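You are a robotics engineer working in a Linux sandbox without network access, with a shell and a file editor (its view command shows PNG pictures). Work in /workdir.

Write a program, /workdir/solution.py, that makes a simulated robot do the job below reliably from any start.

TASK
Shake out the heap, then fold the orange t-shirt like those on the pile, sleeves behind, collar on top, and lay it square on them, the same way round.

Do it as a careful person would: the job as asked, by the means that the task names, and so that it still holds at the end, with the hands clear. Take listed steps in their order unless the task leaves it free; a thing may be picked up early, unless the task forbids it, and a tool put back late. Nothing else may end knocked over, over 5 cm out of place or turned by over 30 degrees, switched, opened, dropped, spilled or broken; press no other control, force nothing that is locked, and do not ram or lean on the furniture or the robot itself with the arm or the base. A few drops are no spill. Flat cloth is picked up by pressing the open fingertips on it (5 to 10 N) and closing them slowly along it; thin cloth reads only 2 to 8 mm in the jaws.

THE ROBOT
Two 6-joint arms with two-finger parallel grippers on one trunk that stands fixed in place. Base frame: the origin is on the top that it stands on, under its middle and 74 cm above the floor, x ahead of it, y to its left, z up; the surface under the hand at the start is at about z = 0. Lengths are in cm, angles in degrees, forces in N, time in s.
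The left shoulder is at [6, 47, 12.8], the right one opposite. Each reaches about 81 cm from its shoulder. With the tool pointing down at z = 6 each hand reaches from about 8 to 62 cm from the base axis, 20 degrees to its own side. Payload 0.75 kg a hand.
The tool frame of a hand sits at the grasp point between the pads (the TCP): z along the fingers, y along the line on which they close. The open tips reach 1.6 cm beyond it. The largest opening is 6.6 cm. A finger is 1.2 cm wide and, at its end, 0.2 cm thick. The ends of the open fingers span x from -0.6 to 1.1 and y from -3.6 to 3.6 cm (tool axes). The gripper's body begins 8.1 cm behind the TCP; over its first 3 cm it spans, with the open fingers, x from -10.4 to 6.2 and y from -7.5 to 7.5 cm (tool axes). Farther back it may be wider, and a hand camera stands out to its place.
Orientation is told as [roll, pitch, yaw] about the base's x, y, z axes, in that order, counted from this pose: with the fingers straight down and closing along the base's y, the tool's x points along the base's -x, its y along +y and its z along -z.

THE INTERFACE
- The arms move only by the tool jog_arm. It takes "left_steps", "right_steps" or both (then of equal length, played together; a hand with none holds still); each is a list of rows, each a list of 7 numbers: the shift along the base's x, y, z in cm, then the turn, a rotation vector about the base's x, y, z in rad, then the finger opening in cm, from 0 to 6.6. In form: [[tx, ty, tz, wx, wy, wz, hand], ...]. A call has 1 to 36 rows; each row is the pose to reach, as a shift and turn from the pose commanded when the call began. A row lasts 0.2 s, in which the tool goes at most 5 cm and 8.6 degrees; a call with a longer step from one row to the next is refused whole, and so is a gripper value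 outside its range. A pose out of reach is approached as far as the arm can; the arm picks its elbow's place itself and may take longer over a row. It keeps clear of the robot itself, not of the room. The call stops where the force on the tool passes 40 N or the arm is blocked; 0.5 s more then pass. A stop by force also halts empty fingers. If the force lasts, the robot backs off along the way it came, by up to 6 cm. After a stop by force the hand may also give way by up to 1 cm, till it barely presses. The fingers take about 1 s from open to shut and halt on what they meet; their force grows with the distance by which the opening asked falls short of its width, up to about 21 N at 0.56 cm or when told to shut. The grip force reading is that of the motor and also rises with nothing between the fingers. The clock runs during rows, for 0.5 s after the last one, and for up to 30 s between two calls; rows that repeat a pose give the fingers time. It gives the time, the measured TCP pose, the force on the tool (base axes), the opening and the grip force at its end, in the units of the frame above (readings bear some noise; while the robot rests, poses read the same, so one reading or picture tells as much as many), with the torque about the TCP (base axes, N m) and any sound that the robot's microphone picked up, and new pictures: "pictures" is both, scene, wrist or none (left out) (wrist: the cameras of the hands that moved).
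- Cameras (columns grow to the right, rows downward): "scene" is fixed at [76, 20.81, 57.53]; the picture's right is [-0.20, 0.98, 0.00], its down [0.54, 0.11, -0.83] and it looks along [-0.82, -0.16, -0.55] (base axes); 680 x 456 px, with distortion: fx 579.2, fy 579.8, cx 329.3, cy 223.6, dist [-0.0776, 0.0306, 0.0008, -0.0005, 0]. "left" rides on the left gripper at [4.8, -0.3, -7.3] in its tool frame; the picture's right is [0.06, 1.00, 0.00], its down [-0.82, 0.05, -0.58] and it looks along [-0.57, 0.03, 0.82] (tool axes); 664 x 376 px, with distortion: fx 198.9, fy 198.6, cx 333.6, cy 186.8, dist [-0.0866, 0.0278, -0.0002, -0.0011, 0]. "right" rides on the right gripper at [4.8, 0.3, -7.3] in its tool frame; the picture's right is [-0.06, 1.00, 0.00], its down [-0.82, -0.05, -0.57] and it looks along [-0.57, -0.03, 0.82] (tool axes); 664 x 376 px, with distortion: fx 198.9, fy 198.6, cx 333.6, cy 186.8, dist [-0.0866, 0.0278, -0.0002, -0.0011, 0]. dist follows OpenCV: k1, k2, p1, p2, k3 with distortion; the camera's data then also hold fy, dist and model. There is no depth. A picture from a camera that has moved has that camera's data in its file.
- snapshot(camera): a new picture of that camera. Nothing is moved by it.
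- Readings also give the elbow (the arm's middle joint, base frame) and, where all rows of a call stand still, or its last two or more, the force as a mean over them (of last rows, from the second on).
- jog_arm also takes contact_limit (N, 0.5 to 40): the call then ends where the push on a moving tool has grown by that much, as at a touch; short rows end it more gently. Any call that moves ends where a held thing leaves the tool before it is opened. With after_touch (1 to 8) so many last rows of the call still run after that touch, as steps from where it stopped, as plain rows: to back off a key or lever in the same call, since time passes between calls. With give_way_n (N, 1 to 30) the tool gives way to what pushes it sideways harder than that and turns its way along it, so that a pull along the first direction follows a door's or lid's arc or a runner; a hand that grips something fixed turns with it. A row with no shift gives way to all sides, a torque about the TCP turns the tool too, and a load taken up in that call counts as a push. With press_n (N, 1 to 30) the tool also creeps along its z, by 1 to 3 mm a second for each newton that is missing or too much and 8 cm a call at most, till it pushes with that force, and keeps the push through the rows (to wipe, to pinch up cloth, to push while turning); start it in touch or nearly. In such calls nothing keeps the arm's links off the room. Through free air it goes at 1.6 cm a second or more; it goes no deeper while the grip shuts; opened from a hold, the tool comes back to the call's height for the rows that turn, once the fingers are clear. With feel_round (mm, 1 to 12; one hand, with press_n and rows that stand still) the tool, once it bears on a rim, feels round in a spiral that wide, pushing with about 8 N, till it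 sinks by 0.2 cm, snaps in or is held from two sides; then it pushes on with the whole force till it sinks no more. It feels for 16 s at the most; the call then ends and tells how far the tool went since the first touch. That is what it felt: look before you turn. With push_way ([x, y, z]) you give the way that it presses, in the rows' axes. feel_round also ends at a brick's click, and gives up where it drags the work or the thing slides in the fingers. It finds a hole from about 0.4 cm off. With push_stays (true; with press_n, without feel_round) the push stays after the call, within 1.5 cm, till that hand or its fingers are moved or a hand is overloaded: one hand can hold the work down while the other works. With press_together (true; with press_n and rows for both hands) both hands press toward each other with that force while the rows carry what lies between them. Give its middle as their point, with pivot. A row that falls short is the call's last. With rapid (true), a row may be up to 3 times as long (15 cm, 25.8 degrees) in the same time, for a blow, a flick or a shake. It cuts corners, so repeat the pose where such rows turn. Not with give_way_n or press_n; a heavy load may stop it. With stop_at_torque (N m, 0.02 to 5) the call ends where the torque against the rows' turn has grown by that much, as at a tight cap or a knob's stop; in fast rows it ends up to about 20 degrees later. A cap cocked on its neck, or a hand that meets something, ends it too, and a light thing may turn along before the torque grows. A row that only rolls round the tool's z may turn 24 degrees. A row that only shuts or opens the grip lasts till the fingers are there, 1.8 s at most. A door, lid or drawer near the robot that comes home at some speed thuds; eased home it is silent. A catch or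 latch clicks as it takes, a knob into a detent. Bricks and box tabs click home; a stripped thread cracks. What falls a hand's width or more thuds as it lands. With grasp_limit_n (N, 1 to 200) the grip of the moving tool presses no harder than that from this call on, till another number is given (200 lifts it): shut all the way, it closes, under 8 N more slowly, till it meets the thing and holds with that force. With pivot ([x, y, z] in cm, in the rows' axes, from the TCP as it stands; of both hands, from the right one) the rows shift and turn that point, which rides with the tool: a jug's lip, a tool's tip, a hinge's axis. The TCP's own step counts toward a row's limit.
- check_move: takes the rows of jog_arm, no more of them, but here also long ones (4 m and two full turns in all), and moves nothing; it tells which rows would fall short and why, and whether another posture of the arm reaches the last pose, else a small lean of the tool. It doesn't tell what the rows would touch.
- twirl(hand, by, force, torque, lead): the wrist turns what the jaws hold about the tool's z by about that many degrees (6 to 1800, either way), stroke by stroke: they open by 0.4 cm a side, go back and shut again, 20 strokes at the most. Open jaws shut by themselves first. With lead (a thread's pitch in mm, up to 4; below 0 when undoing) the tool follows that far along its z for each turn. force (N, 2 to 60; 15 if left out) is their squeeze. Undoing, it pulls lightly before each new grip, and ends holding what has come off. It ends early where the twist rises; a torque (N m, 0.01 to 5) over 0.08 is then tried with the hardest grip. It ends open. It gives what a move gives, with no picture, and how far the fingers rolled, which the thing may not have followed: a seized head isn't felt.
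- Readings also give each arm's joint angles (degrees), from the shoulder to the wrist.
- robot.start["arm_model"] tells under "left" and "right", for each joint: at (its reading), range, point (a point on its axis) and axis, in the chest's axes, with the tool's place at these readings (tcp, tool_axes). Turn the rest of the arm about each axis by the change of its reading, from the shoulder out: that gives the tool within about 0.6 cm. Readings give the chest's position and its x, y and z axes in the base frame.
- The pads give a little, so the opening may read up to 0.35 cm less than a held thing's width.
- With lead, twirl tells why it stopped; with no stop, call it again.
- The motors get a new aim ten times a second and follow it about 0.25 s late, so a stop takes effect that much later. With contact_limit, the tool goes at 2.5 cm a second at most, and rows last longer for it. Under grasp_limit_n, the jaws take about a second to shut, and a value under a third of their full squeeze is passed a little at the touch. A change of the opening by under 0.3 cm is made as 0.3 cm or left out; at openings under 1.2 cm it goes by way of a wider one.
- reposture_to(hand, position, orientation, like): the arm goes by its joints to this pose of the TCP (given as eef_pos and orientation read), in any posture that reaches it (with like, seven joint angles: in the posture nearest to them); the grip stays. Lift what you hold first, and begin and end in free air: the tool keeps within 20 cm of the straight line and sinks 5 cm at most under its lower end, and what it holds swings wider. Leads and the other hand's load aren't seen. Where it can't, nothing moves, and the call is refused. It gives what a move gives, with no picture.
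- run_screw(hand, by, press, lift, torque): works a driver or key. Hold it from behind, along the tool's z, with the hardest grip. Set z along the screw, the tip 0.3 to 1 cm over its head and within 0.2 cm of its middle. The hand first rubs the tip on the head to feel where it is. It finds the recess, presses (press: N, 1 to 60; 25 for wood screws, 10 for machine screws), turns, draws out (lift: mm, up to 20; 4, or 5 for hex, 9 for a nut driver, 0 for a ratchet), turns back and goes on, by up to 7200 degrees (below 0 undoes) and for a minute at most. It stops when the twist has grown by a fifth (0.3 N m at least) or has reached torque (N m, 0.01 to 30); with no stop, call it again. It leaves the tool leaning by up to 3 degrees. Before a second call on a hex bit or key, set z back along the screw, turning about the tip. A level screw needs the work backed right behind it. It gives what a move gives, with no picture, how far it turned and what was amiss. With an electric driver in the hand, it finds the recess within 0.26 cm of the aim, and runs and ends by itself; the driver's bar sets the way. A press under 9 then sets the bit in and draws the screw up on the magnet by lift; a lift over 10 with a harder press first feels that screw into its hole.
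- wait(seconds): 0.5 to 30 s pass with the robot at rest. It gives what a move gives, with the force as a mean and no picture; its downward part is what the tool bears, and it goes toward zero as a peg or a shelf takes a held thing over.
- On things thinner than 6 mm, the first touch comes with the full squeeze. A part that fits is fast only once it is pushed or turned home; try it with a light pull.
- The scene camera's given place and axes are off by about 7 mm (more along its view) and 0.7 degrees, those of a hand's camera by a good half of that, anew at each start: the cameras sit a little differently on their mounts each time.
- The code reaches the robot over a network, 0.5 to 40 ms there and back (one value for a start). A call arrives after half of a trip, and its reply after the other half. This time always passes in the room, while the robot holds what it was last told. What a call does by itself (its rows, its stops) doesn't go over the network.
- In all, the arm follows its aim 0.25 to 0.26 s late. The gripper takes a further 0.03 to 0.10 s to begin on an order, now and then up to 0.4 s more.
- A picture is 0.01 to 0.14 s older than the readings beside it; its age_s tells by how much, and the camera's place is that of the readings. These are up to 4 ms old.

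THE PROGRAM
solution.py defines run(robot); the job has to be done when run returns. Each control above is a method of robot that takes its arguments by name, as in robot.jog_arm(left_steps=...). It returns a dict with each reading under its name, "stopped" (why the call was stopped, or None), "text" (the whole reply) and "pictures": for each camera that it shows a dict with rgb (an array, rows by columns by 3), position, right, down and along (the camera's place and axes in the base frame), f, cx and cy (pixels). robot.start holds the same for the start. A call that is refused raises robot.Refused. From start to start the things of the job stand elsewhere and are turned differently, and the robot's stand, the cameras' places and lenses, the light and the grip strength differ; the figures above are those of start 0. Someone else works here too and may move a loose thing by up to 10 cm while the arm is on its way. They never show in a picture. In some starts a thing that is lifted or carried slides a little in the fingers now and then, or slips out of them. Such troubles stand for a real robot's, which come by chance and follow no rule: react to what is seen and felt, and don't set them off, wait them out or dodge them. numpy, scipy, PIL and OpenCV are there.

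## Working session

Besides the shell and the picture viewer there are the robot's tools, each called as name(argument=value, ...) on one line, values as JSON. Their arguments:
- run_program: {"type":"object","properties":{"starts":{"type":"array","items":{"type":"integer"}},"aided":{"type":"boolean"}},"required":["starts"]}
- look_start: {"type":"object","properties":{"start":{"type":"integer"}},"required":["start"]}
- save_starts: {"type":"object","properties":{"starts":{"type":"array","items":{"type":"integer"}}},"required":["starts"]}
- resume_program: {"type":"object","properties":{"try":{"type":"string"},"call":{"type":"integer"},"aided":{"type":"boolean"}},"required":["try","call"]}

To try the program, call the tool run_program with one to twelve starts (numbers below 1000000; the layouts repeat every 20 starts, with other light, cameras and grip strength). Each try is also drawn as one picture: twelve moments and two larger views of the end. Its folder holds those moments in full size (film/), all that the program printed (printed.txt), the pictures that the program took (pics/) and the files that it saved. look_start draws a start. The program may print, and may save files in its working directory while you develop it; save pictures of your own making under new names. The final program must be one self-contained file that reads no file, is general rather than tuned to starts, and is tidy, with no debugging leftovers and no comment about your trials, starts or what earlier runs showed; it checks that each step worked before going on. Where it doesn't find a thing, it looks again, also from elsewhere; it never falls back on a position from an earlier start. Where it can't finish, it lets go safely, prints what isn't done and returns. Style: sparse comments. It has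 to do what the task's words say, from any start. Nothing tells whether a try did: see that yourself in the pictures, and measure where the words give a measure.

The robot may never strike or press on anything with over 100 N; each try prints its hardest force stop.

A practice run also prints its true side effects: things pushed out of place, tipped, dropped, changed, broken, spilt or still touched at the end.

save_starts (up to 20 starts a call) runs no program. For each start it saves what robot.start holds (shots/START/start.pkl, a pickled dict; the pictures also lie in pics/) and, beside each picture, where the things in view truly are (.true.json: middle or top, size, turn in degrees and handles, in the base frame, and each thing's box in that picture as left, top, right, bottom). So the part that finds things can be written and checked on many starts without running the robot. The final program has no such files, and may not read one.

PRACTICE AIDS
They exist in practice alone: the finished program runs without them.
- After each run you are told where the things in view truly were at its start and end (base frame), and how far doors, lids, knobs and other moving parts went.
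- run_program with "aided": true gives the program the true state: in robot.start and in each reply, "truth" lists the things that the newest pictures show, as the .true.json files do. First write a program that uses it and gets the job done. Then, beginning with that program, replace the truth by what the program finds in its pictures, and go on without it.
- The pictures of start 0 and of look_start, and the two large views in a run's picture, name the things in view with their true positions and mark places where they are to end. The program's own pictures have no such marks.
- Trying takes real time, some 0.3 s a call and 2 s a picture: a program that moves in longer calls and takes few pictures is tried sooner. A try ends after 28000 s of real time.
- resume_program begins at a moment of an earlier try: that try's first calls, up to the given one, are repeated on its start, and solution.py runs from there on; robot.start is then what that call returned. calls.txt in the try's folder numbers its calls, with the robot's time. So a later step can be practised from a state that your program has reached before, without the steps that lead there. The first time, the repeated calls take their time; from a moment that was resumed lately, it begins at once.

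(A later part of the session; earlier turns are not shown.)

run_program(starts=[94,95,99,101,102,104,105,107,109,110,111,116])

```text
start 94: the program ran to its end; ended at 600 s after 220 calls; force stops 0; side effects: none; picture: runs/066_start94/film.png
truly, at the start (base frame, cm): orange t-shirt middle [29.5, -2.0, 3.2], its own corners (two of the hem, then the upper outer ends) [[22.5, -2.2, 0.2], [28.6, -2.1, 0.2], [32.5, -11.6, 0.1], [23.8, 6.0, 0.5]], the middle of its top edge [37.9, -1.8, 0.3], 19% lying open; folded orange t-shirt middle [30.5, 36.8, 3.1], turned -88.0 degrees; folded orange t-shirt middle [30.4, 36.0, 1.0], turned -91.0 degrees; nozzle cap middle [30.2, -38.8, 1.0], turned -90.0 degrees; trailer nozzle middle [35.0, -38.8, 1.7], turned -90.0 degrees; trailer lid middle [40.8, -38.8, 1.3], turned -90.0 degrees; slip trailer bottle middle [48.5, -38.8, 4.2], turned -90.0 degrees; shirt basket middle [62.6, 35.2, 3.0], turned -98.0 degrees
truly, at the end (base frame, cm): orange t-shirt middle [27.6, 36.8, 5.6], its own corners (two of the hem, then the upper outer ends) [[36.9, 41.9, 4.4], [34.0, 34.0, 5.7], [30.4, 39.3, 6.3], [31.8, 36.2, 4.8]], the middle of its top edge [40.6, 38.1, 4.5], 30% lying open; folded orange t-shirt middle [29.3, 36.8, 3.1], turned -87.0 degrees; nozzle cap middle [30.2, -38.8, 1.0], turned -90.0 degrees; trailer nozzle middle [35.0, -38.8, 1.7], turned -90.0 degrees; folded orange t-shirt middle [29.9, 36.8, 1.0], turned -88.0 degrees; trailer lid middle [40.8, -38.8, 1.3], turned -90.0 degrees; slip trailer bottle middle [48.5, -38.8, 4.2], turned -90.0 degrees; purple towel middle [40.4, -55.8, 2.4], its own corners [[32.3, -57.5, 0.7], [42.9, -48.2, 0.8], [54.0, -58.1, 0.7], [34.3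, -66.0, 1.0]], 30% lying open; teal tray middle [42.0, -56.5, 2.0], turned 0.0 degrees; shirt basket middle [62.6, 35.2, 3.0], turned -98.0 degrees

start 95: the program ran to its end; ended at 519 s after 194 calls; force stops 0; side effects: none; picture: runs/066_start95/film.png
truly, at the start (base frame, cm): orange t-shirt middle [29.2, -4.2, 3.2], its own corners (two of the hem, then the upper outer ends) [[28.3, -7.5, 0.1], [27.0, -1.7, 0.2], [27.1, 7.8, 0.1], [34.4, -8.8, 0.1]], the middle of its top edge [28.2, -2.5, 5.5], 19% lying open; trailer nozzle middle [35.0, -38.8, 1.7], turned -90.0 degrees; folded orange t-shirt middle [35.2, 30.2, 3.1], turned -92.0 degrees; trailer lid middle [40.8, -38.8, 1.3], turned -90.0 degrees; nozzle cap middle [30.2, -38.8, 1.0], turned -90.0 degrees; slip trailer bottle middle [48.5, -38.8, 4.2], turned -90.0 degrees; folded orange t-shirt middle [35.0, 29.1, 1.0], turned -94.0 degrees; purple towel middle [40.4, -55.8, 2.4], its own corners [[32.3, -57.5, 0.7], [42.9, -48.2, 0.8], [54.0, -58.1, 0.7], [34.3, -66.0, 1.0]], 30% lying open; teal tray middle [42.0, -56.5, 2.0], turned 0.0 degrees; shirt basket middle [62.5, 36.6, 3.0], turned -93.0 degrees
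truly, at the end (base frame, cm): orange t-shirt middle [30.9, 30.2, 5.6], its own corners (two of the hem, then the upper outer ends) [[34.7, 32.3, 4.3], [35.7, 22.1, 4.9], [36.7, 23.5, 5.1], [35.5, 30.2, 4.3]], the middle of its top edge [44.4, 27.5, 3.8], 32% lying open; folded orange t-shirt middle [32.7, 30.1, 3.1], turned -98.0 degrees; nozzle cap middle [30.2, -38.8, 1.0], turned -90.0 degrees; trailer nozzle middle [35.0, -38.8, 1.7], turned -90.0 degrees; folded orange t-shirt middle [33.1, 29.0, 1.0], turned -98.0 degrees; trailer lid middle [40.8, -38.8, 1.3], turned -90.0 degrees; slip trailer bottle middle [48.5, -38.8, 4.2], turned -90.0 degrees; purple towel middle [40.4, -55.8, 2.4], its own corners [[32.3, -57.5, 0.7], [42.9, -48.2, 0.8], [54.0, -58.1, 0.7], [34.3, -66.0, 1.0]], 30% lying open; teal tray middle [42.0, -56.5, 2.0], turned 0.0 degrees; shirt basket middle [62.5, 36.6, 3.0], turned -93.0 degrees

start 99: the program ran to its end; ended at 469 s after 179 calls; force stops 0; side effects: none; picture: runs/066_start99/film.png
truly, at the start (base frame, cm): orange t-shirt middle [29.5, -2.0, 3.2], its own corners (two of the hem, then the upper outer ends) [[22.5, -2.2, 0.2], [28.6, -2.1, 0.2], [32.5, -11.6, 0.1], [23.8, 6.0, 0.5]], the middle of its top edge [37.9, -1.8, 0.3], 19% lying open; trailer nozzle middle [35.0, -38.8, 1.7], turned -90.0 degrees; trailer lid middle [40.8, -38.8, 1.3], turned -90.0 degrees; nozzle cap middle [30.2, -38.8, 1.0], turned -90.0 degrees; slip trailer bottle middle [48.5, -38.8, 4.2], turned -90.0 degrees; folded orange t-shirt middle [33.4, 38.6, 3.1], turned -90.0 degrees; folded orange t-shirt middle [33.3, 37.7, 1.0], turned -92.0 degrees; purple towel middle [40.4, -55.8, 2.4], its own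 corners [[32.3, -57.5, 0.7], [42.9, -48.2, 0.8], [54.0, -58.1, 0.7], [34.3, -66.0, 1.0]], 30% lying open; teal tray middle [42.0, -56.5, 2.0], turned 0.0 degrees
truly, at the end (base frame, cm): orange t-shirt middle [29.5, 39.6, 5.7], its own corners (two of the hem, then the upper outer ends) [[34.3, 42.0, 4.6], [33.4, 36.7, 5.5], [35.1, 37.8, 4.3], [35.4, 41.3, 5.4]], the middle of its top edge [43.5, 39.6, 4.3], 30% lying open; folded orange t-shirt middle [32.1, 38.7, 3.1], turned -89.0 degrees; nozzle cap middle [30.2, -38.8, 1.0], turned -90.0 degrees; trailer nozzle middle [35.0, -38.8, 1.7], turned -90.0 degrees; folded orange t-shirt middle [32.6, 38.7, 1.0], turned -89.0 degrees; trailer lid middle [40.8, -38.8, 1.3], turned -90.0 degrees; slip trailer bottle middle [48.5, -38.8, 4.2], turned -90.0 degrees; purple towel middle [40.4, -55.8, 2.4], its own corners [[32.3, -57.5, 0.7], [42.9, -48.2, 0.8], [54.0, -58.1, 0.7], [34.3, -66.0, 1.0]], 30% lying open; teal tray middle [42.0, -56.5, 2.0], turned 0.0 degrees

start 101: the program ran to its end; ended at 359 s after 144 calls; force stops 0; side effects: none; picture: runs/066_start101/film.png
truly, at the start (base frame, cm): orange t-shirt middle [23.5, 7.0, 3.2], its own corners (two of the hem, then the upper outer ends) [[30.5, 7.2, 0.2], [24.4, 7.1, 0.2], [20.5, 16.6, 0.1], [29.2, -1.1, 0.5]], the middle of its top edge [15.1, 6.8, 0.3], 19% lying open; folded orange t-shirt middle [29.5, 39.7, 3.1], turned -104.0 degrees; folded orange t-shirt middle [29.1, 38.7, 1.0], turned -106.0 degrees; trailer nozzle middle [30.0, -28.8, 1.7], turned -90.0 degrees; nozzle cap middle [25.2, -28.8, 1.0], turned -90.0 degrees; trailer lid middle [35.8, -28.8, 1.3], turned -90.0 degrees; slip trailer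 bottle middle [43.5, -28.8, 4.2], turned -90.0 degrees; shirt basket middle [57.3, 46.8, 3.0], turned -86.0 degrees
truly, at the end (base frame, cm): orange t-shirt middle [28.7, 41.1, 5.4], its own corners (two of the hem, then the upper outer ends) [[36.0, 46.1, 4.8], [34.1, 35.6, 4.9], [31.4, 42.5, 6.4], [31.3, 37.1, 5.2]], the middle of its top edge [40.9, 37.2, 4.3], 31% lying open; folded orange t-shirt middle [30.5, 40.2, 3.1], turned -104.0 degrees; trailer nozzle middle [30.0, -28.8, 1.7], turned -90.0 degrees; nozzle cap middle [25.2, -28.8, 1.0], turned -90.0 degrees; purple towel middle [35.4, -45.8, 2.4], its own corners [[27.3, -47.5, 0.7], [37.9, -38.2, 0.8], [49.0, -48.1, 0.7], [29.3, -56.0, 1.0]], 30% lying open; folded orange t-shirt middle [30.1, 39.6, 1.0], turned -103.0 degrees; trailer lid middle [35.8, -28.8, 1.3], turned -90.0 degrees; slip trailer bottle middle [43.5, -28.8, 4.2], turned -90.0 degrees; teal tray middle [37.0, -46.5, 2.0], turned 0.0 degrees; shirt basket middle [57.3, 46.8, 3.0], turned -86.0 degrees

start 102: the program ran to its end; ended at 587 s after 217 calls; force stops 0; side effects: none; picture: runs/066_start102/film.png
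truly, at the start (base frame, cm): orange t-shirt middle [29.5, -2.0, 3.2], its own corners (two of the hem, then the upper outer ends) [[22.5, -2.2, 0.2], [28.6, -2.1, 0.2], [32.5, -11.6, 0.1], [23.8, 6.0, 0.5]], the middle of its top edge [37.9, -1.8, 0.3], 19% lying open; folded orange t-shirt middle [35.4, 35.0, 3.1], turned -110.0 degrees; folded orange t-shirt middle [34.8, 34.6, 1.0], turned -113.0 degrees; nozzle cap middle [30.2, -38.8, 1.0], turned -90.0 degrees; trailer nozzle middle [35.0, -38.8, 1.7], turned -90.0 degrees; trailer lid middle [40.8, -38.8, 1.3], turned -90.0 degrees; slip trailer bottle middle [48.5, -38.8, 4.2], turned -90.0 degrees; shirt basket middle [64.1, 34.2, 3.0], turned -88.0 degrees
truly, at the end (base frame, cm): orange t-shirt middle [32.8, 35.5, 6.0], its own corners (two of the hem, then the upper outer ends) [[42.2, 36.2, 4.8], [36.6, 30.1, 5.7], [34.7, 31.0, 7.8], [36.4, 35.8, 5.6]], the middle of its top edge [43.5, 29.9, 4.3], 28% lying open; folded orange t-shirt middle [34.8, 34.9, 3.1], turned -110.0 degrees; nozzle cap middle [30.2, -38.8, 1.0], turned -90.0 degrees; folded orange t-shirt middle [34.5, 34.8, 1.0], turned -111.0 degrees; trailer nozzle middle [35.0, -38.8, 1.7], turned -90.0 degrees; trailer lid middle [40.8, -38.8, 1.3], turned -90.0 degrees; slip trailer bottle middle [48.5, -38.8, 4.2], turned -90.0 degrees; purple towel middle [40.4, -55.8, 2.4], its own corners [[32.3, -57.5, 0.7], [42.9, -48.2, 0.8], [54.0, -58.1, 0.7], [34.3, -66.0, 1.0]], 30% lying open; teal tray middle [42.0, -56.5, 2.0], turned 0.0 degrees

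start 104: the program ran to its end; ended at 398 s after 152 calls; force stops 0; side effects: none; picture: runs/066_start104/film.png
truly, at the start (base frame, cm): orange t-shirt middle [24.2, 0.8, 3.2], its own corners (two of the hem, then the upper outer ends) [[23.3, -2.5, 0.1], [22.0, 3.3, 0.2], [22.1, 12.8, 0.1], [29.4, -3.8, 0.1]], the middle of its top edge [23.2, 2.5, 5.5], 19% lying open; folded orange t-shirt middle [29.6, 30.7, 3.1], turned -87.0 degrees; folded orange t-shirt middle [29.7, 30.0, 1.0], turned -90.0 degrees; trailer lid middle [35.8, -33.8, 1.3], turned -90.0 degrees; trailer nozzle middle [30.0, -33.8, 1.7], turned -90.0 degrees; slip trailer bottle middle [43.5, -33.8, 4.2], turned -90.0 degrees; nozzle cap middle [25.2, -33.8, 1.0], turned -90.0 degrees; shirt basket middle [58.7, 41.5, 3.0], turned -89.0 degrees
truly, at the end (base frame, cm): orange t-shirt middle [27.2, 29.3, 5.5], its own corners (two of the hem, then the upper outer ends) [[34.7, 31.5, 4.5], [32.7, 25.0, 4.7], [33.7, 26.6, 4.7], [28.9, 32.9, 6.2]], the middle of its top edge [40.2, 32.0, 4.3], 31% lying open; folded orange t-shirt middle [29.1, 29.9, 3.1], turned -87.0 degrees; trailer nozzle middle [30.0, -33.8, 1.7], turned -90.0 degrees; nozzle cap middle [25.2, -33.8, 1.0], turned -90.0 degrees; folded orange t-shirt middle [29.5, 29.6, 1.0], turned -87.0 degrees; trailer lid middle [35.8, -33.8, 1.3], turned -90.0 degrees; purple towel middle [35.4, -50.8, 2.4], its own corners [[27.3, -52.5, 0.7], [37.9, -43.2, 0.8], [49.0, -53.1, 0.7], [29.3, -61.0, 1.0]], 30% lying open; slip trailer bottle middle [43.5, -33.8, 4.2], turned -90.0 degrees; teal tray middle [37.0, -51.5, 2.0], turned 0.0 degrees; shirt basket middle [58.7, 41.5, 3.0], turned -89.0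 degrees

start 105: the program ran to its end; ended at 381 s after 148 calls; force stops 0; side effects: none; picture: runs/066_start105/film.png
truly, at the start (base frame, cm): orange t-shirt middle [29.2, 5.8, 3.2], its own corners (two of the hem, then the upper outer ends) [[28.3, 2.5, 0.1], [27.0, 8.3, 0.2], [27.1, 17.8, 0.1], [34.4, 1.2, 0.1]], the middle of its top edge [28.2, 7.5, 5.5], 19% lying open; trailer nozzle middle [35.0, -28.8, 1.7], turned -90.0 degrees; nozzle cap middle [30.2, -28.8, 1.0], turned -90.0 degrees; trailer lid middle [40.8, -28.8, 1.3], turned -90.0 degrees; slip trailer bottle middle [48.5, -28.8, 4.2], turned -90.0 degrees; folded orange t-shirt middle [32.6, 45.7, 3.1], turned -79.0 degrees; folded orange t-shirt middle [32.8, 45.5, 1.0], turned -81.0 degrees; purple towel middle [40.4, -45.8, 2.4], its own corners [[32.3, -47.5, 0.7], [42.9, -38.2, 0.8], [54.0, -48.1, 0.7], [34.3, -56.0, 1.0]], 30% lying open; teal tray middle [42.0, -46.5, 2.0], turned 0.0 degrees
truly, at the end (base frame, cm): orange t-shirt middle [28.8, 44.2, 5.6], its own corners (two of the hem, then the upper outer ends) [[33.7, 47.2, 5.1], [35.4, 38.6, 4.6], [35.8, 36.6, 4.7], [33.6, 49.7, 5.1]], the middle of its top edge [41.8, 45.9, 4.3], 30% lying open; folded orange t-shirt middle [31.0, 44.6, 3.1], turned -85.0 degrees; nozzle cap middle [30.2, -28.8, 1.0], turned -90.0 degrees; trailer nozzle middle [35.0, -28.8, 1.7], turned -90.0 degrees; folded orange t-shirt middle [31.7, 44.5, 1.0], turned -87.0 degrees; purple towel middle [40.4, -45.8, 2.4], its own corners [[32.3, -47.5, 0.7], [42.9, -38.2, 0.8], [54.0, -48.1, 0.7], [34.3, -56.0, 1.0]], 30% lying open; trailer lid middle [40.8, -28.8, 1.3], turned -90.0 degrees; teal tray middle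 [42.0, -46.5, 2.0], turned 0.0 degrees; slip trailer bottle middle [48.5, -28.8, 4.2], turned -90.0 degrees; shirt basket middle [61.8, 43.5, 3.0], turned -91.0 degrees

start 107: the program ran to its end; ended at 473 s after 193 calls; force stops 0; side effects: club shirt is still touched; picture: runs/066_start107/film.png
truly, at the start (base frame, cm): orange t-shirt middle [23.8, -0.8, 3.2], its own corners (two of the hem, then the upper outer ends) [[24.7, 2.5, 0.1], [26.0, -3.3, 0.2], [25.9, -12.8, 0.1], [18.6, 3.8, 0.1]], the middle of its top edge [24.8, -2.5, 5.5], 19% lying open; slip trailer bottle middle [43.5, -38.8, 4.2], turned -90.0 degrees; purple towel middle [35.5, -55.8, 2.4], its own corners [[27.3, -57.4, 0.7], [37.9, -48.2, 0.8], [49.0, -58.1, 0.7], [29.3, -66.0, 1.0]], 30% lying open; trailer lid middle [35.8, -38.8, 1.3], turned -90.0 degrees; teal tray middle [37.0, -56.5, 2.0], turned 0.0 degrees; trailer nozzle middle [30.0, -38.8, 1.7], turned -90.0 degrees; nozzle cap middle [25.2, -38.8, 1.0], turned -90.0 degrees; folded orange t-shirt middle [26.7, 33.8, 3.1], turned -73.0 degrees; folded orange t-shirt middle [27.0, 33.4, 1.0], turned -75.0 degrees; shirt basket middle [59.6, 34.0, 3.0], turned -94.0 degrees; clay pat middle [81.0, -47.5, 13.4], turned -79.0 degrees; clay pat middle [81.0, -40.0, 13.4], turned -79.0 degrees; clay pat middle [81.0, -55.0, 13.4], turned -81.0 degrees
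truly, at the end (base frame, cm): orange t-shirt middle [24.5, 33.7, 5.8], its own corners (two of the hem, then the upper outer ends) [[31.3, 40.1, 5.3], [31.2, 30.4, 5.8], [27.9, 32.0, 5.8], [27.8, 36.1, 7.1]], the middle of its top edge [36.4, 38.4, 4.3], 27% lying open; folded orange t-shirt middle [26.8, 33.6, 3.1], turned -74.0 degrees; trailer nozzle middle [30.0, -38.8, 1.7], turned -90.0 degrees; nozzle cap middle [25.2, -38.8, 1.0], turned -90.0 degrees; folded orange t-shirt middle [27.2, 33.8, 1.0], turned -75.0 degrees; trailer lid middle [35.8, -38.8, 1.3], turned -90.0 degrees; slip trailer bottle middle [43.5, -38.8, 4.2], turned -90.0 degrees; purple towel middle [35.5, -55.8, 2.4], its own corners [[27.3, -57.4, 0.7], [37.9, -48.2, 0.8], [49.0, -58.1, 0.7], [29.3, -66.0, 1.0]], 30% lying open; teal tray middle [37.0, -56.5, 2.0], turned 0.0 degrees; shirt basket middle [59.6, 34.0, 3.0], turned -94.0 degrees

start 109: the program ran to its end; ended at 403 s after 152 calls; force stops 1, the hardest at 47 N; side effects: none; picture: runs/066_start109/film.png
truly, at the start (base frame, cm): orange t-shirt middle [18.5, -3.0, 3.2], its own corners (two of the hem, then the upper outer ends) [[25.5, -2.8, 0.2], [19.4, -2.9, 0.2], [15.5, 6.6, 0.1], [24.2, -11.0, 0.5]], the middle of its top edge [10.1, -3.2, 0.3], 19% lying open; slip trailer bottle middle [38.5, -38.8, 4.2], turned -90.0 degrees; purple towel middle [30.5, -55.8, 2.4], its own corners [[22.3, -57.4, 0.7], [32.9, -48.2, 0.8], [44.0, -58.1, 0.7], [24.3, -66.0, 1.0]], 30% lying open; trailer lid middle [30.8, -38.8, 1.3], turned -90.0 degrees; teal tray middle [32.0, -56.5, 2.0], turned 0.0 degrees; trailer nozzle middle [25.0, -38.8, 1.7], turned -90.0 degrees; folded orange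 t-shirt middle [25.5, 26.5, 3.1], turned -78.0 degrees; folded orange t-shirt middle [25.7, 26.3, 1.0], turned -80.0 degrees; nozzle cap middle [20.2, -38.8, 1.0], turned -90.0 degrees; shirt basket middle [54.0, 32.7, 3.0], turned -95.0 degrees; clay pat middle [76.0, -47.5, 13.4], turned -79.0 degrees; clay pat middle [76.0, -40.0, 13.4], turned -79.0 degrees; clay pat middle [76.0, -55.0, 13.4], turned -81.0 degrees; round sponge middle [77.0, -66.0, 13.4]
truly, at the end (base frame, cm): orange t-shirt middle [24.8, 26.8, 5.6], its own corners (two of the hem, then the upper outer ends) [[28.0, 30.8, 4.8], [32.2, 20.9, 4.9], [27.3, 27.7, 6.0], [29.7, 29.9, 5.0]], the middle of its top edge [38.0, 29.9, 4.3], 32% lying open; folded orange t-shirt middle [27.4, 26.8, 3.1], turned -69.0 degrees; slip trailer bottle middle [38.5, -38.8, 4.2], turned -90.0 degrees; purple towel middle [30.5, -55.8, 2.4], its own corners [[22.3, -57.4, 0.7], [32.9, -48.2, 0.8], [44.0, -58.1, 0.7], [24.3, -66.0, 1.0]], 30% lying open; trailer lid middle [30.8, -38.8, 1.3], turned -90.0 degrees; folded orange t-shirt middle [28.3, 26.9, 1.0], turned -70.0 degrees; trailer nozzle middle [25.0, -38.8, 1.7], turned -90.0 degrees; nozzle cap middle [20.2, -38.8, 1.0], turned -90.0 degrees; teal tray middle [32.0, -56.5, 2.0], turned 0.0 degrees; shirt basket middle [54.7, 32.8, 3.0], turned -93.0 degrees

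start 110: the program ran to its end; ended at 362 s after 145 calls; force stops 0; side effects: none; picture: runs/066_start110/film.png
truly, at the start (base frame, cm): orange t-shirt middle [29.2, -4.2, 3.2], its own corners (two of the hem, then the upper outer ends) [[28.3, -7.5, 0.1], [27.0, -1.7, 0.2], [27.1, 7.8, 0.1], [34.4, -8.8, 0.1]], the middle of its top edge [28.2, -2.5, 5.5], 19% lying open; slip trailer bottle middle [48.5, -38.8, 4.2], turned -90.0 degrees; trailer lid middle [40.8, -38.8, 1.3], turned -90.0 degrees; trailer nozzle middle [35.0, -38.8, 1.7], turned -90.0 degrees; nozzle cap middle [30.2, -38.8, 1.0], turned -90.0 degrees; folded orange t-shirt middle [34.6, 35.4, 3.1], turned -83.0 degrees; folded orange t-shirt middle [34.8, 35.0, 1.0], turned -86.0 degrees; purple towel middle [40.4, -55.8, 2.4], its own corners [[32.3, -57.5, 0.7], [42.9, -48.2, 0.8], [54.0, -58.1, 0.7], [34.3, -66.0, 1.0]], 30% lying open; teal tray middle [42.0, -56.5, 2.0], turned 0.0 degrees; shirt basket middle [61.6, 37.3, 3.0], turned -87.0 degrees
truly, at the end (base frame, cm): orange t-shirt middle [29.8, 33.2, 5.5], its own corners (two of the hem, then the upper outer ends) [[35.4, 36.0, 4.9], [34.1, 25.4, 4.9], [36.3, 29.9, 4.3], [36.6, 34.7, 4.3]], the middle of its top edge [43.4, 34.3, 4.3], 31% lying open; folded orange t-shirt middle [33.0, 33.9, 3.1], turned -91.0 degrees; nozzle cap middle [30.2, -38.8, 1.0], turned -90.0 degrees; trailer nozzle middle [35.0, -38.8, 1.7], turned -90.0 degrees; folded orange t-shirt middle [33.3, 33.0, 1.0], turned -91.0 degrees; trailer lid middle [40.8, -38.8, 1.3], turned -90.0 degrees; slip trailer bottle middle [48.5, -38.8, 4.2], turned -90.0 degrees; purple towel middle [40.4, -55.8, 2.4], its own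 corners [[32.3, -57.5, 0.7], [42.9, -48.2, 0.8], [54.0, -58.1, 0.7], [34.3, -66.0, 1.0]], 30% lying open; teal tray middle [42.0, -56.5, 2.0], turned 0.0 degrees; shirt basket middle [61.6, 37.3, 3.0], turned -87.0 degrees

start 111: the program ran to its end; ended at 418 s after 159 calls; force stops 0; side effects: none; picture: runs/066_start111/film.png
truly, at the start (base frame, cm): orange t-shirt middle [29.2, -4.2, 3.2], its own corners (two of the hem, then the upper outer ends) [[28.3, -7.5, 0.1], [27.0, -1.7, 0.2], [27.1, 7.8, 0.1], [34.4, -8.8, 0.1]], the middle of its top edge [28.2, -2.5, 5.5], 19% lying open; nozzle cap middle [30.2, -38.8, 1.0], turned -90.0 degrees; trailer nozzle middle [35.0, -38.8, 1.7], turned -90.0 degrees; trailer lid middle [40.8, -38.8, 1.3], turned -90.0 degrees; folded orange t-shirt middle [30.9, 35.6, 3.1], turned -85.0 degrees; slip trailer bottle middle [48.5, -38.8, 4.2], turned -90.0 degrees; folded orange t-shirt middle [31.1, 35.0, 1.0], turned -88.0 degrees; shirt basket middle [63.1, 34.9, 3.0], turned -81.0 degrees
truly, at the end (base frame, cm): orange t-shirt middle [29.0, 33.7, 5.7], its own corners (two of the hem, then the upper outer ends) [[34.2, 42.8, 4.7], [32.1, 25.6, 5.4], [34.6, 32.9, 4.4], [35.1, 36.2, 4.5]], the middle of its top edge [41.8, 36.5, 3.0], 32% lying open; folded orange t-shirt middle [30.1, 34.1, 3.1], turned -82.0 degrees; nozzle cap middle [30.2, -38.8, 1.0], turned -90.0 degrees; trailer nozzle middle [35.0, -38.8, 1.7], turned -90.0 degrees; folded orange t-shirt middle [30.8, 33.9, 1.0], turned -84.0 degrees; trailer lid middle [40.8, -38.8, 1.3], turned -90.0 degrees; slip trailer bottle middle [48.5, -38.8, 4.2], turned -90.0 degrees; purple towel middle [40.4, -55.8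, 2.4], its own corners [[32.3, -57.5, 0.7], [42.9, -48.2, 0.8], [54.0, -58.1, 0.7], [34.3, -66.0, 1.0]], 30% lying open; teal tray middle [42.0, -56.5, 2.0], turned 0.0 degrees; shirt basket middle [63.1, 34.9, 3.0], turned -81.0 degrees

start 116: the program ran to its end; ended at 352 s after 139 calls; force stops 0; side effects: none; picture: runs/066_start116/film.png
truly, at the start (base frame, cm): orange t-shirt middle [29.5, -2.0, 3.2], its own corners (two of the hem, then the upper outer ends) [[22.5, -2.2, 0.2], [28.6, -2.1, 0.2], [32.5, -11.6, 0.1], [23.8, 6.0, 0.5]], the middle of its top edge [37.9, -1.8, 0.3], 19% lying open; folded orange t-shirt middle [31.9, 29.7, 3.1], turned -75.0 degrees; folded orange t-shirt middle [32.2, 29.5, 1.0], turned -78.0 degrees; nozzle cap middle [30.2, -38.8, 1.0], turned -90.0 degrees; trailer nozzle middle [35.0, -38.8, 1.7], turned -90.0 degrees; trailer lid middle [40.8, -38.8, 1.3], turned -90.0 degrees; slip trailer bottle middle [48.5, -38.8, 4.2], turned -90.0 degrees; shirt basket middle [62.7, 35.4, 3.0], turned -81.0 degrees
truly, at the end (base frame, cm): orange t-shirt middle [29.0, 27.8, 5.6], its own corners (two of the hem, then the upper outer ends) [[33.8, 33.7, 4.7], [36.2, 26.1, 4.8], [32.5, 29.3, 5.9], [33.8, 31.3, 4.9]], the middle of its top edge [42.1, 30.9, 4.3], 30% lying open; folded orange t-shirt middle [31.0, 28.9, 3.1], turned -74.0 degrees; nozzle cap middle [30.2, -38.8, 1.0], turned -90.0 degrees; folded orange t-shirt middle [32.0, 28.7, 1.0], turned -79.0 degrees; trailer nozzle middle [35.0, -38.8, 1.7], turned -90.0 degrees; trailer lid middle [40.8, -38.8, 1.3], turned -90.0 degrees; purple towel middle [40.4, -55.8, 2.4], its own corners [[32.3, -57.5, 0.7], [42.9,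 -48.2, 0.8], [54.0, -58.1, 0.7], [34.3, -66.0, 1.0]], 30% lying open; slip trailer bottle middle [48.5, -38.8, 4.2], turned -90.0 degrees; teal tray middle [42.0, -56.5, 2.0], turned 0.0 degrees; shirt basket middle [62.7, 35.4, 3.0], turned -81.0 degrees
```

```bash
cd /workdir && cat > runs/066.truth <<'EOF'
94 29.3 36.8 -87 40.6 38.1
95 32.7 30.1 -98 44.4 27.5
99 32.1 38.7 -89 43.5 39.6
101 30.5 40.2 -104 40.9 37.2
102 34.8 34.9 -110 43.5 29.9
104 29.1 29.9 -87 40.2 32.0
105 31.0 44.6 -85 41.8 45.9
107 26.8 33.6 -74 36.4 38.4
109 27.4 26.8 -69 38.0 29.9
110 33.0 33.9 -91 43.4 34.3
111 30.1 34.1 -82 41.8 36.5
116 31.0 28.9 -74 42.1 30.9
EOF
python3 tools/judge.py 066; tail -n 3 runs/066_start*/printed.txt
```

```text
  94 size-pile [1.1 0.4] edges l r far near [ 0.6  0.1  1.1 -0.1] stick [0.2 0.3 1.1 0.6] turn 1 fill 0.91 true neck [11.4  0.7]
  95 size-pile [1.3 0.5] edges l r far near [ 1.2 -0.3  0.7  0.8] stick [0.3 0.3 0.7 0.2] turn 2 fill 0.94 true neck [11.9 -0.9]
  99 size-pile [1.3 1.1] edges l r far near [ 2.1 -1.  -0.6  2.1] stick [0.7 0.5 0.4 0.3] turn 1 fill 0.91 true neck [11.4  0.7]
 101 size-pile [1.1 1.6] edges l r far near [ 3.  -1.2  0.1  1.1] stick [1.  0.2 1.2 0.1] turn 1 fill 0.91 true neck [10.8 -0.4]
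 102 size-pile [ 0.2 -0.2] edges l r far near [ 0.4 -0.5 -0.2  0.3] stick [0.3 0.3 1.2 0.5] turn 1 fill 0.90 true neck [ 9.9 -1.7]
 104 size-pile [1.1 0.1] edges l r far near [-0.3  0.5  0.5  0.6] stick [0.2 0.5 1.  0.5] turn 2 fill 0.92 true neck [11.2  1.5]
 105 size-pile [1.2 1. ] edges l r far near [ 0.5  0.8 -0.5  1.5] stick [0.2 1.  0.9 0.2] turn 1 fill 0.90 true neck [10.9  0.4]
 107 size-pile [ 1.3 -1.2] edges l r far near [ 0.4 -1.6  0.5  0.8] stick [0.2 0.2 1.4 0.5] turn -0 fill 0.92 true neck [10.6  2. ]
 109 size-pile [2.2 1.6] edges l r far near [ 1.8 -0.1 -0.   2.3] stick [0.1 1.2 1.2 0.3] turn -0 fill 0.88 true neck [11.  -0.9]
 110 size-pile [2.3 0.8] edges l r far near [-0.   1.3 -0.1  2.8] stick [0.4 0.6 0.9 0.2] turn 5 fill 0.91 true neck [10.4  0.6]
 111 size-pile [0.5 1.5] edges l r far near [ 0.2  1.3 -0.2  0.7] stick [0.3 0.4 0.7 0.5] turn 1 fill 0.92 true neck [11.9  0.7]
 116 size-pile [1.4 0. ] edges l r far near [0.  0.4 0.2 1.4] stick [0.4 0.2 0.9 0.3] turn -3 fill 0.92 true neck [11.2 -1.1]
==> runs/066_start101/printed.txt <==

==> runs/066_start102/printed.txt <==

==> runs/066_start104/printed.txt <==

==> runs/066_start105/printed.txt <==

==> runs/066_start107/printed.txt <==

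==> runs/066_start109/printed.txt <==

==> runs/066_start110/printed.txt <==

==> runs/066_start111/printed.txt <==

==> runs/066_start116/printed.txt <==

==> runs/066_start94/printed.txt <==

==> runs/066_start95/printed.txt <==

==> runs/066_start99/printed.txt <==
```

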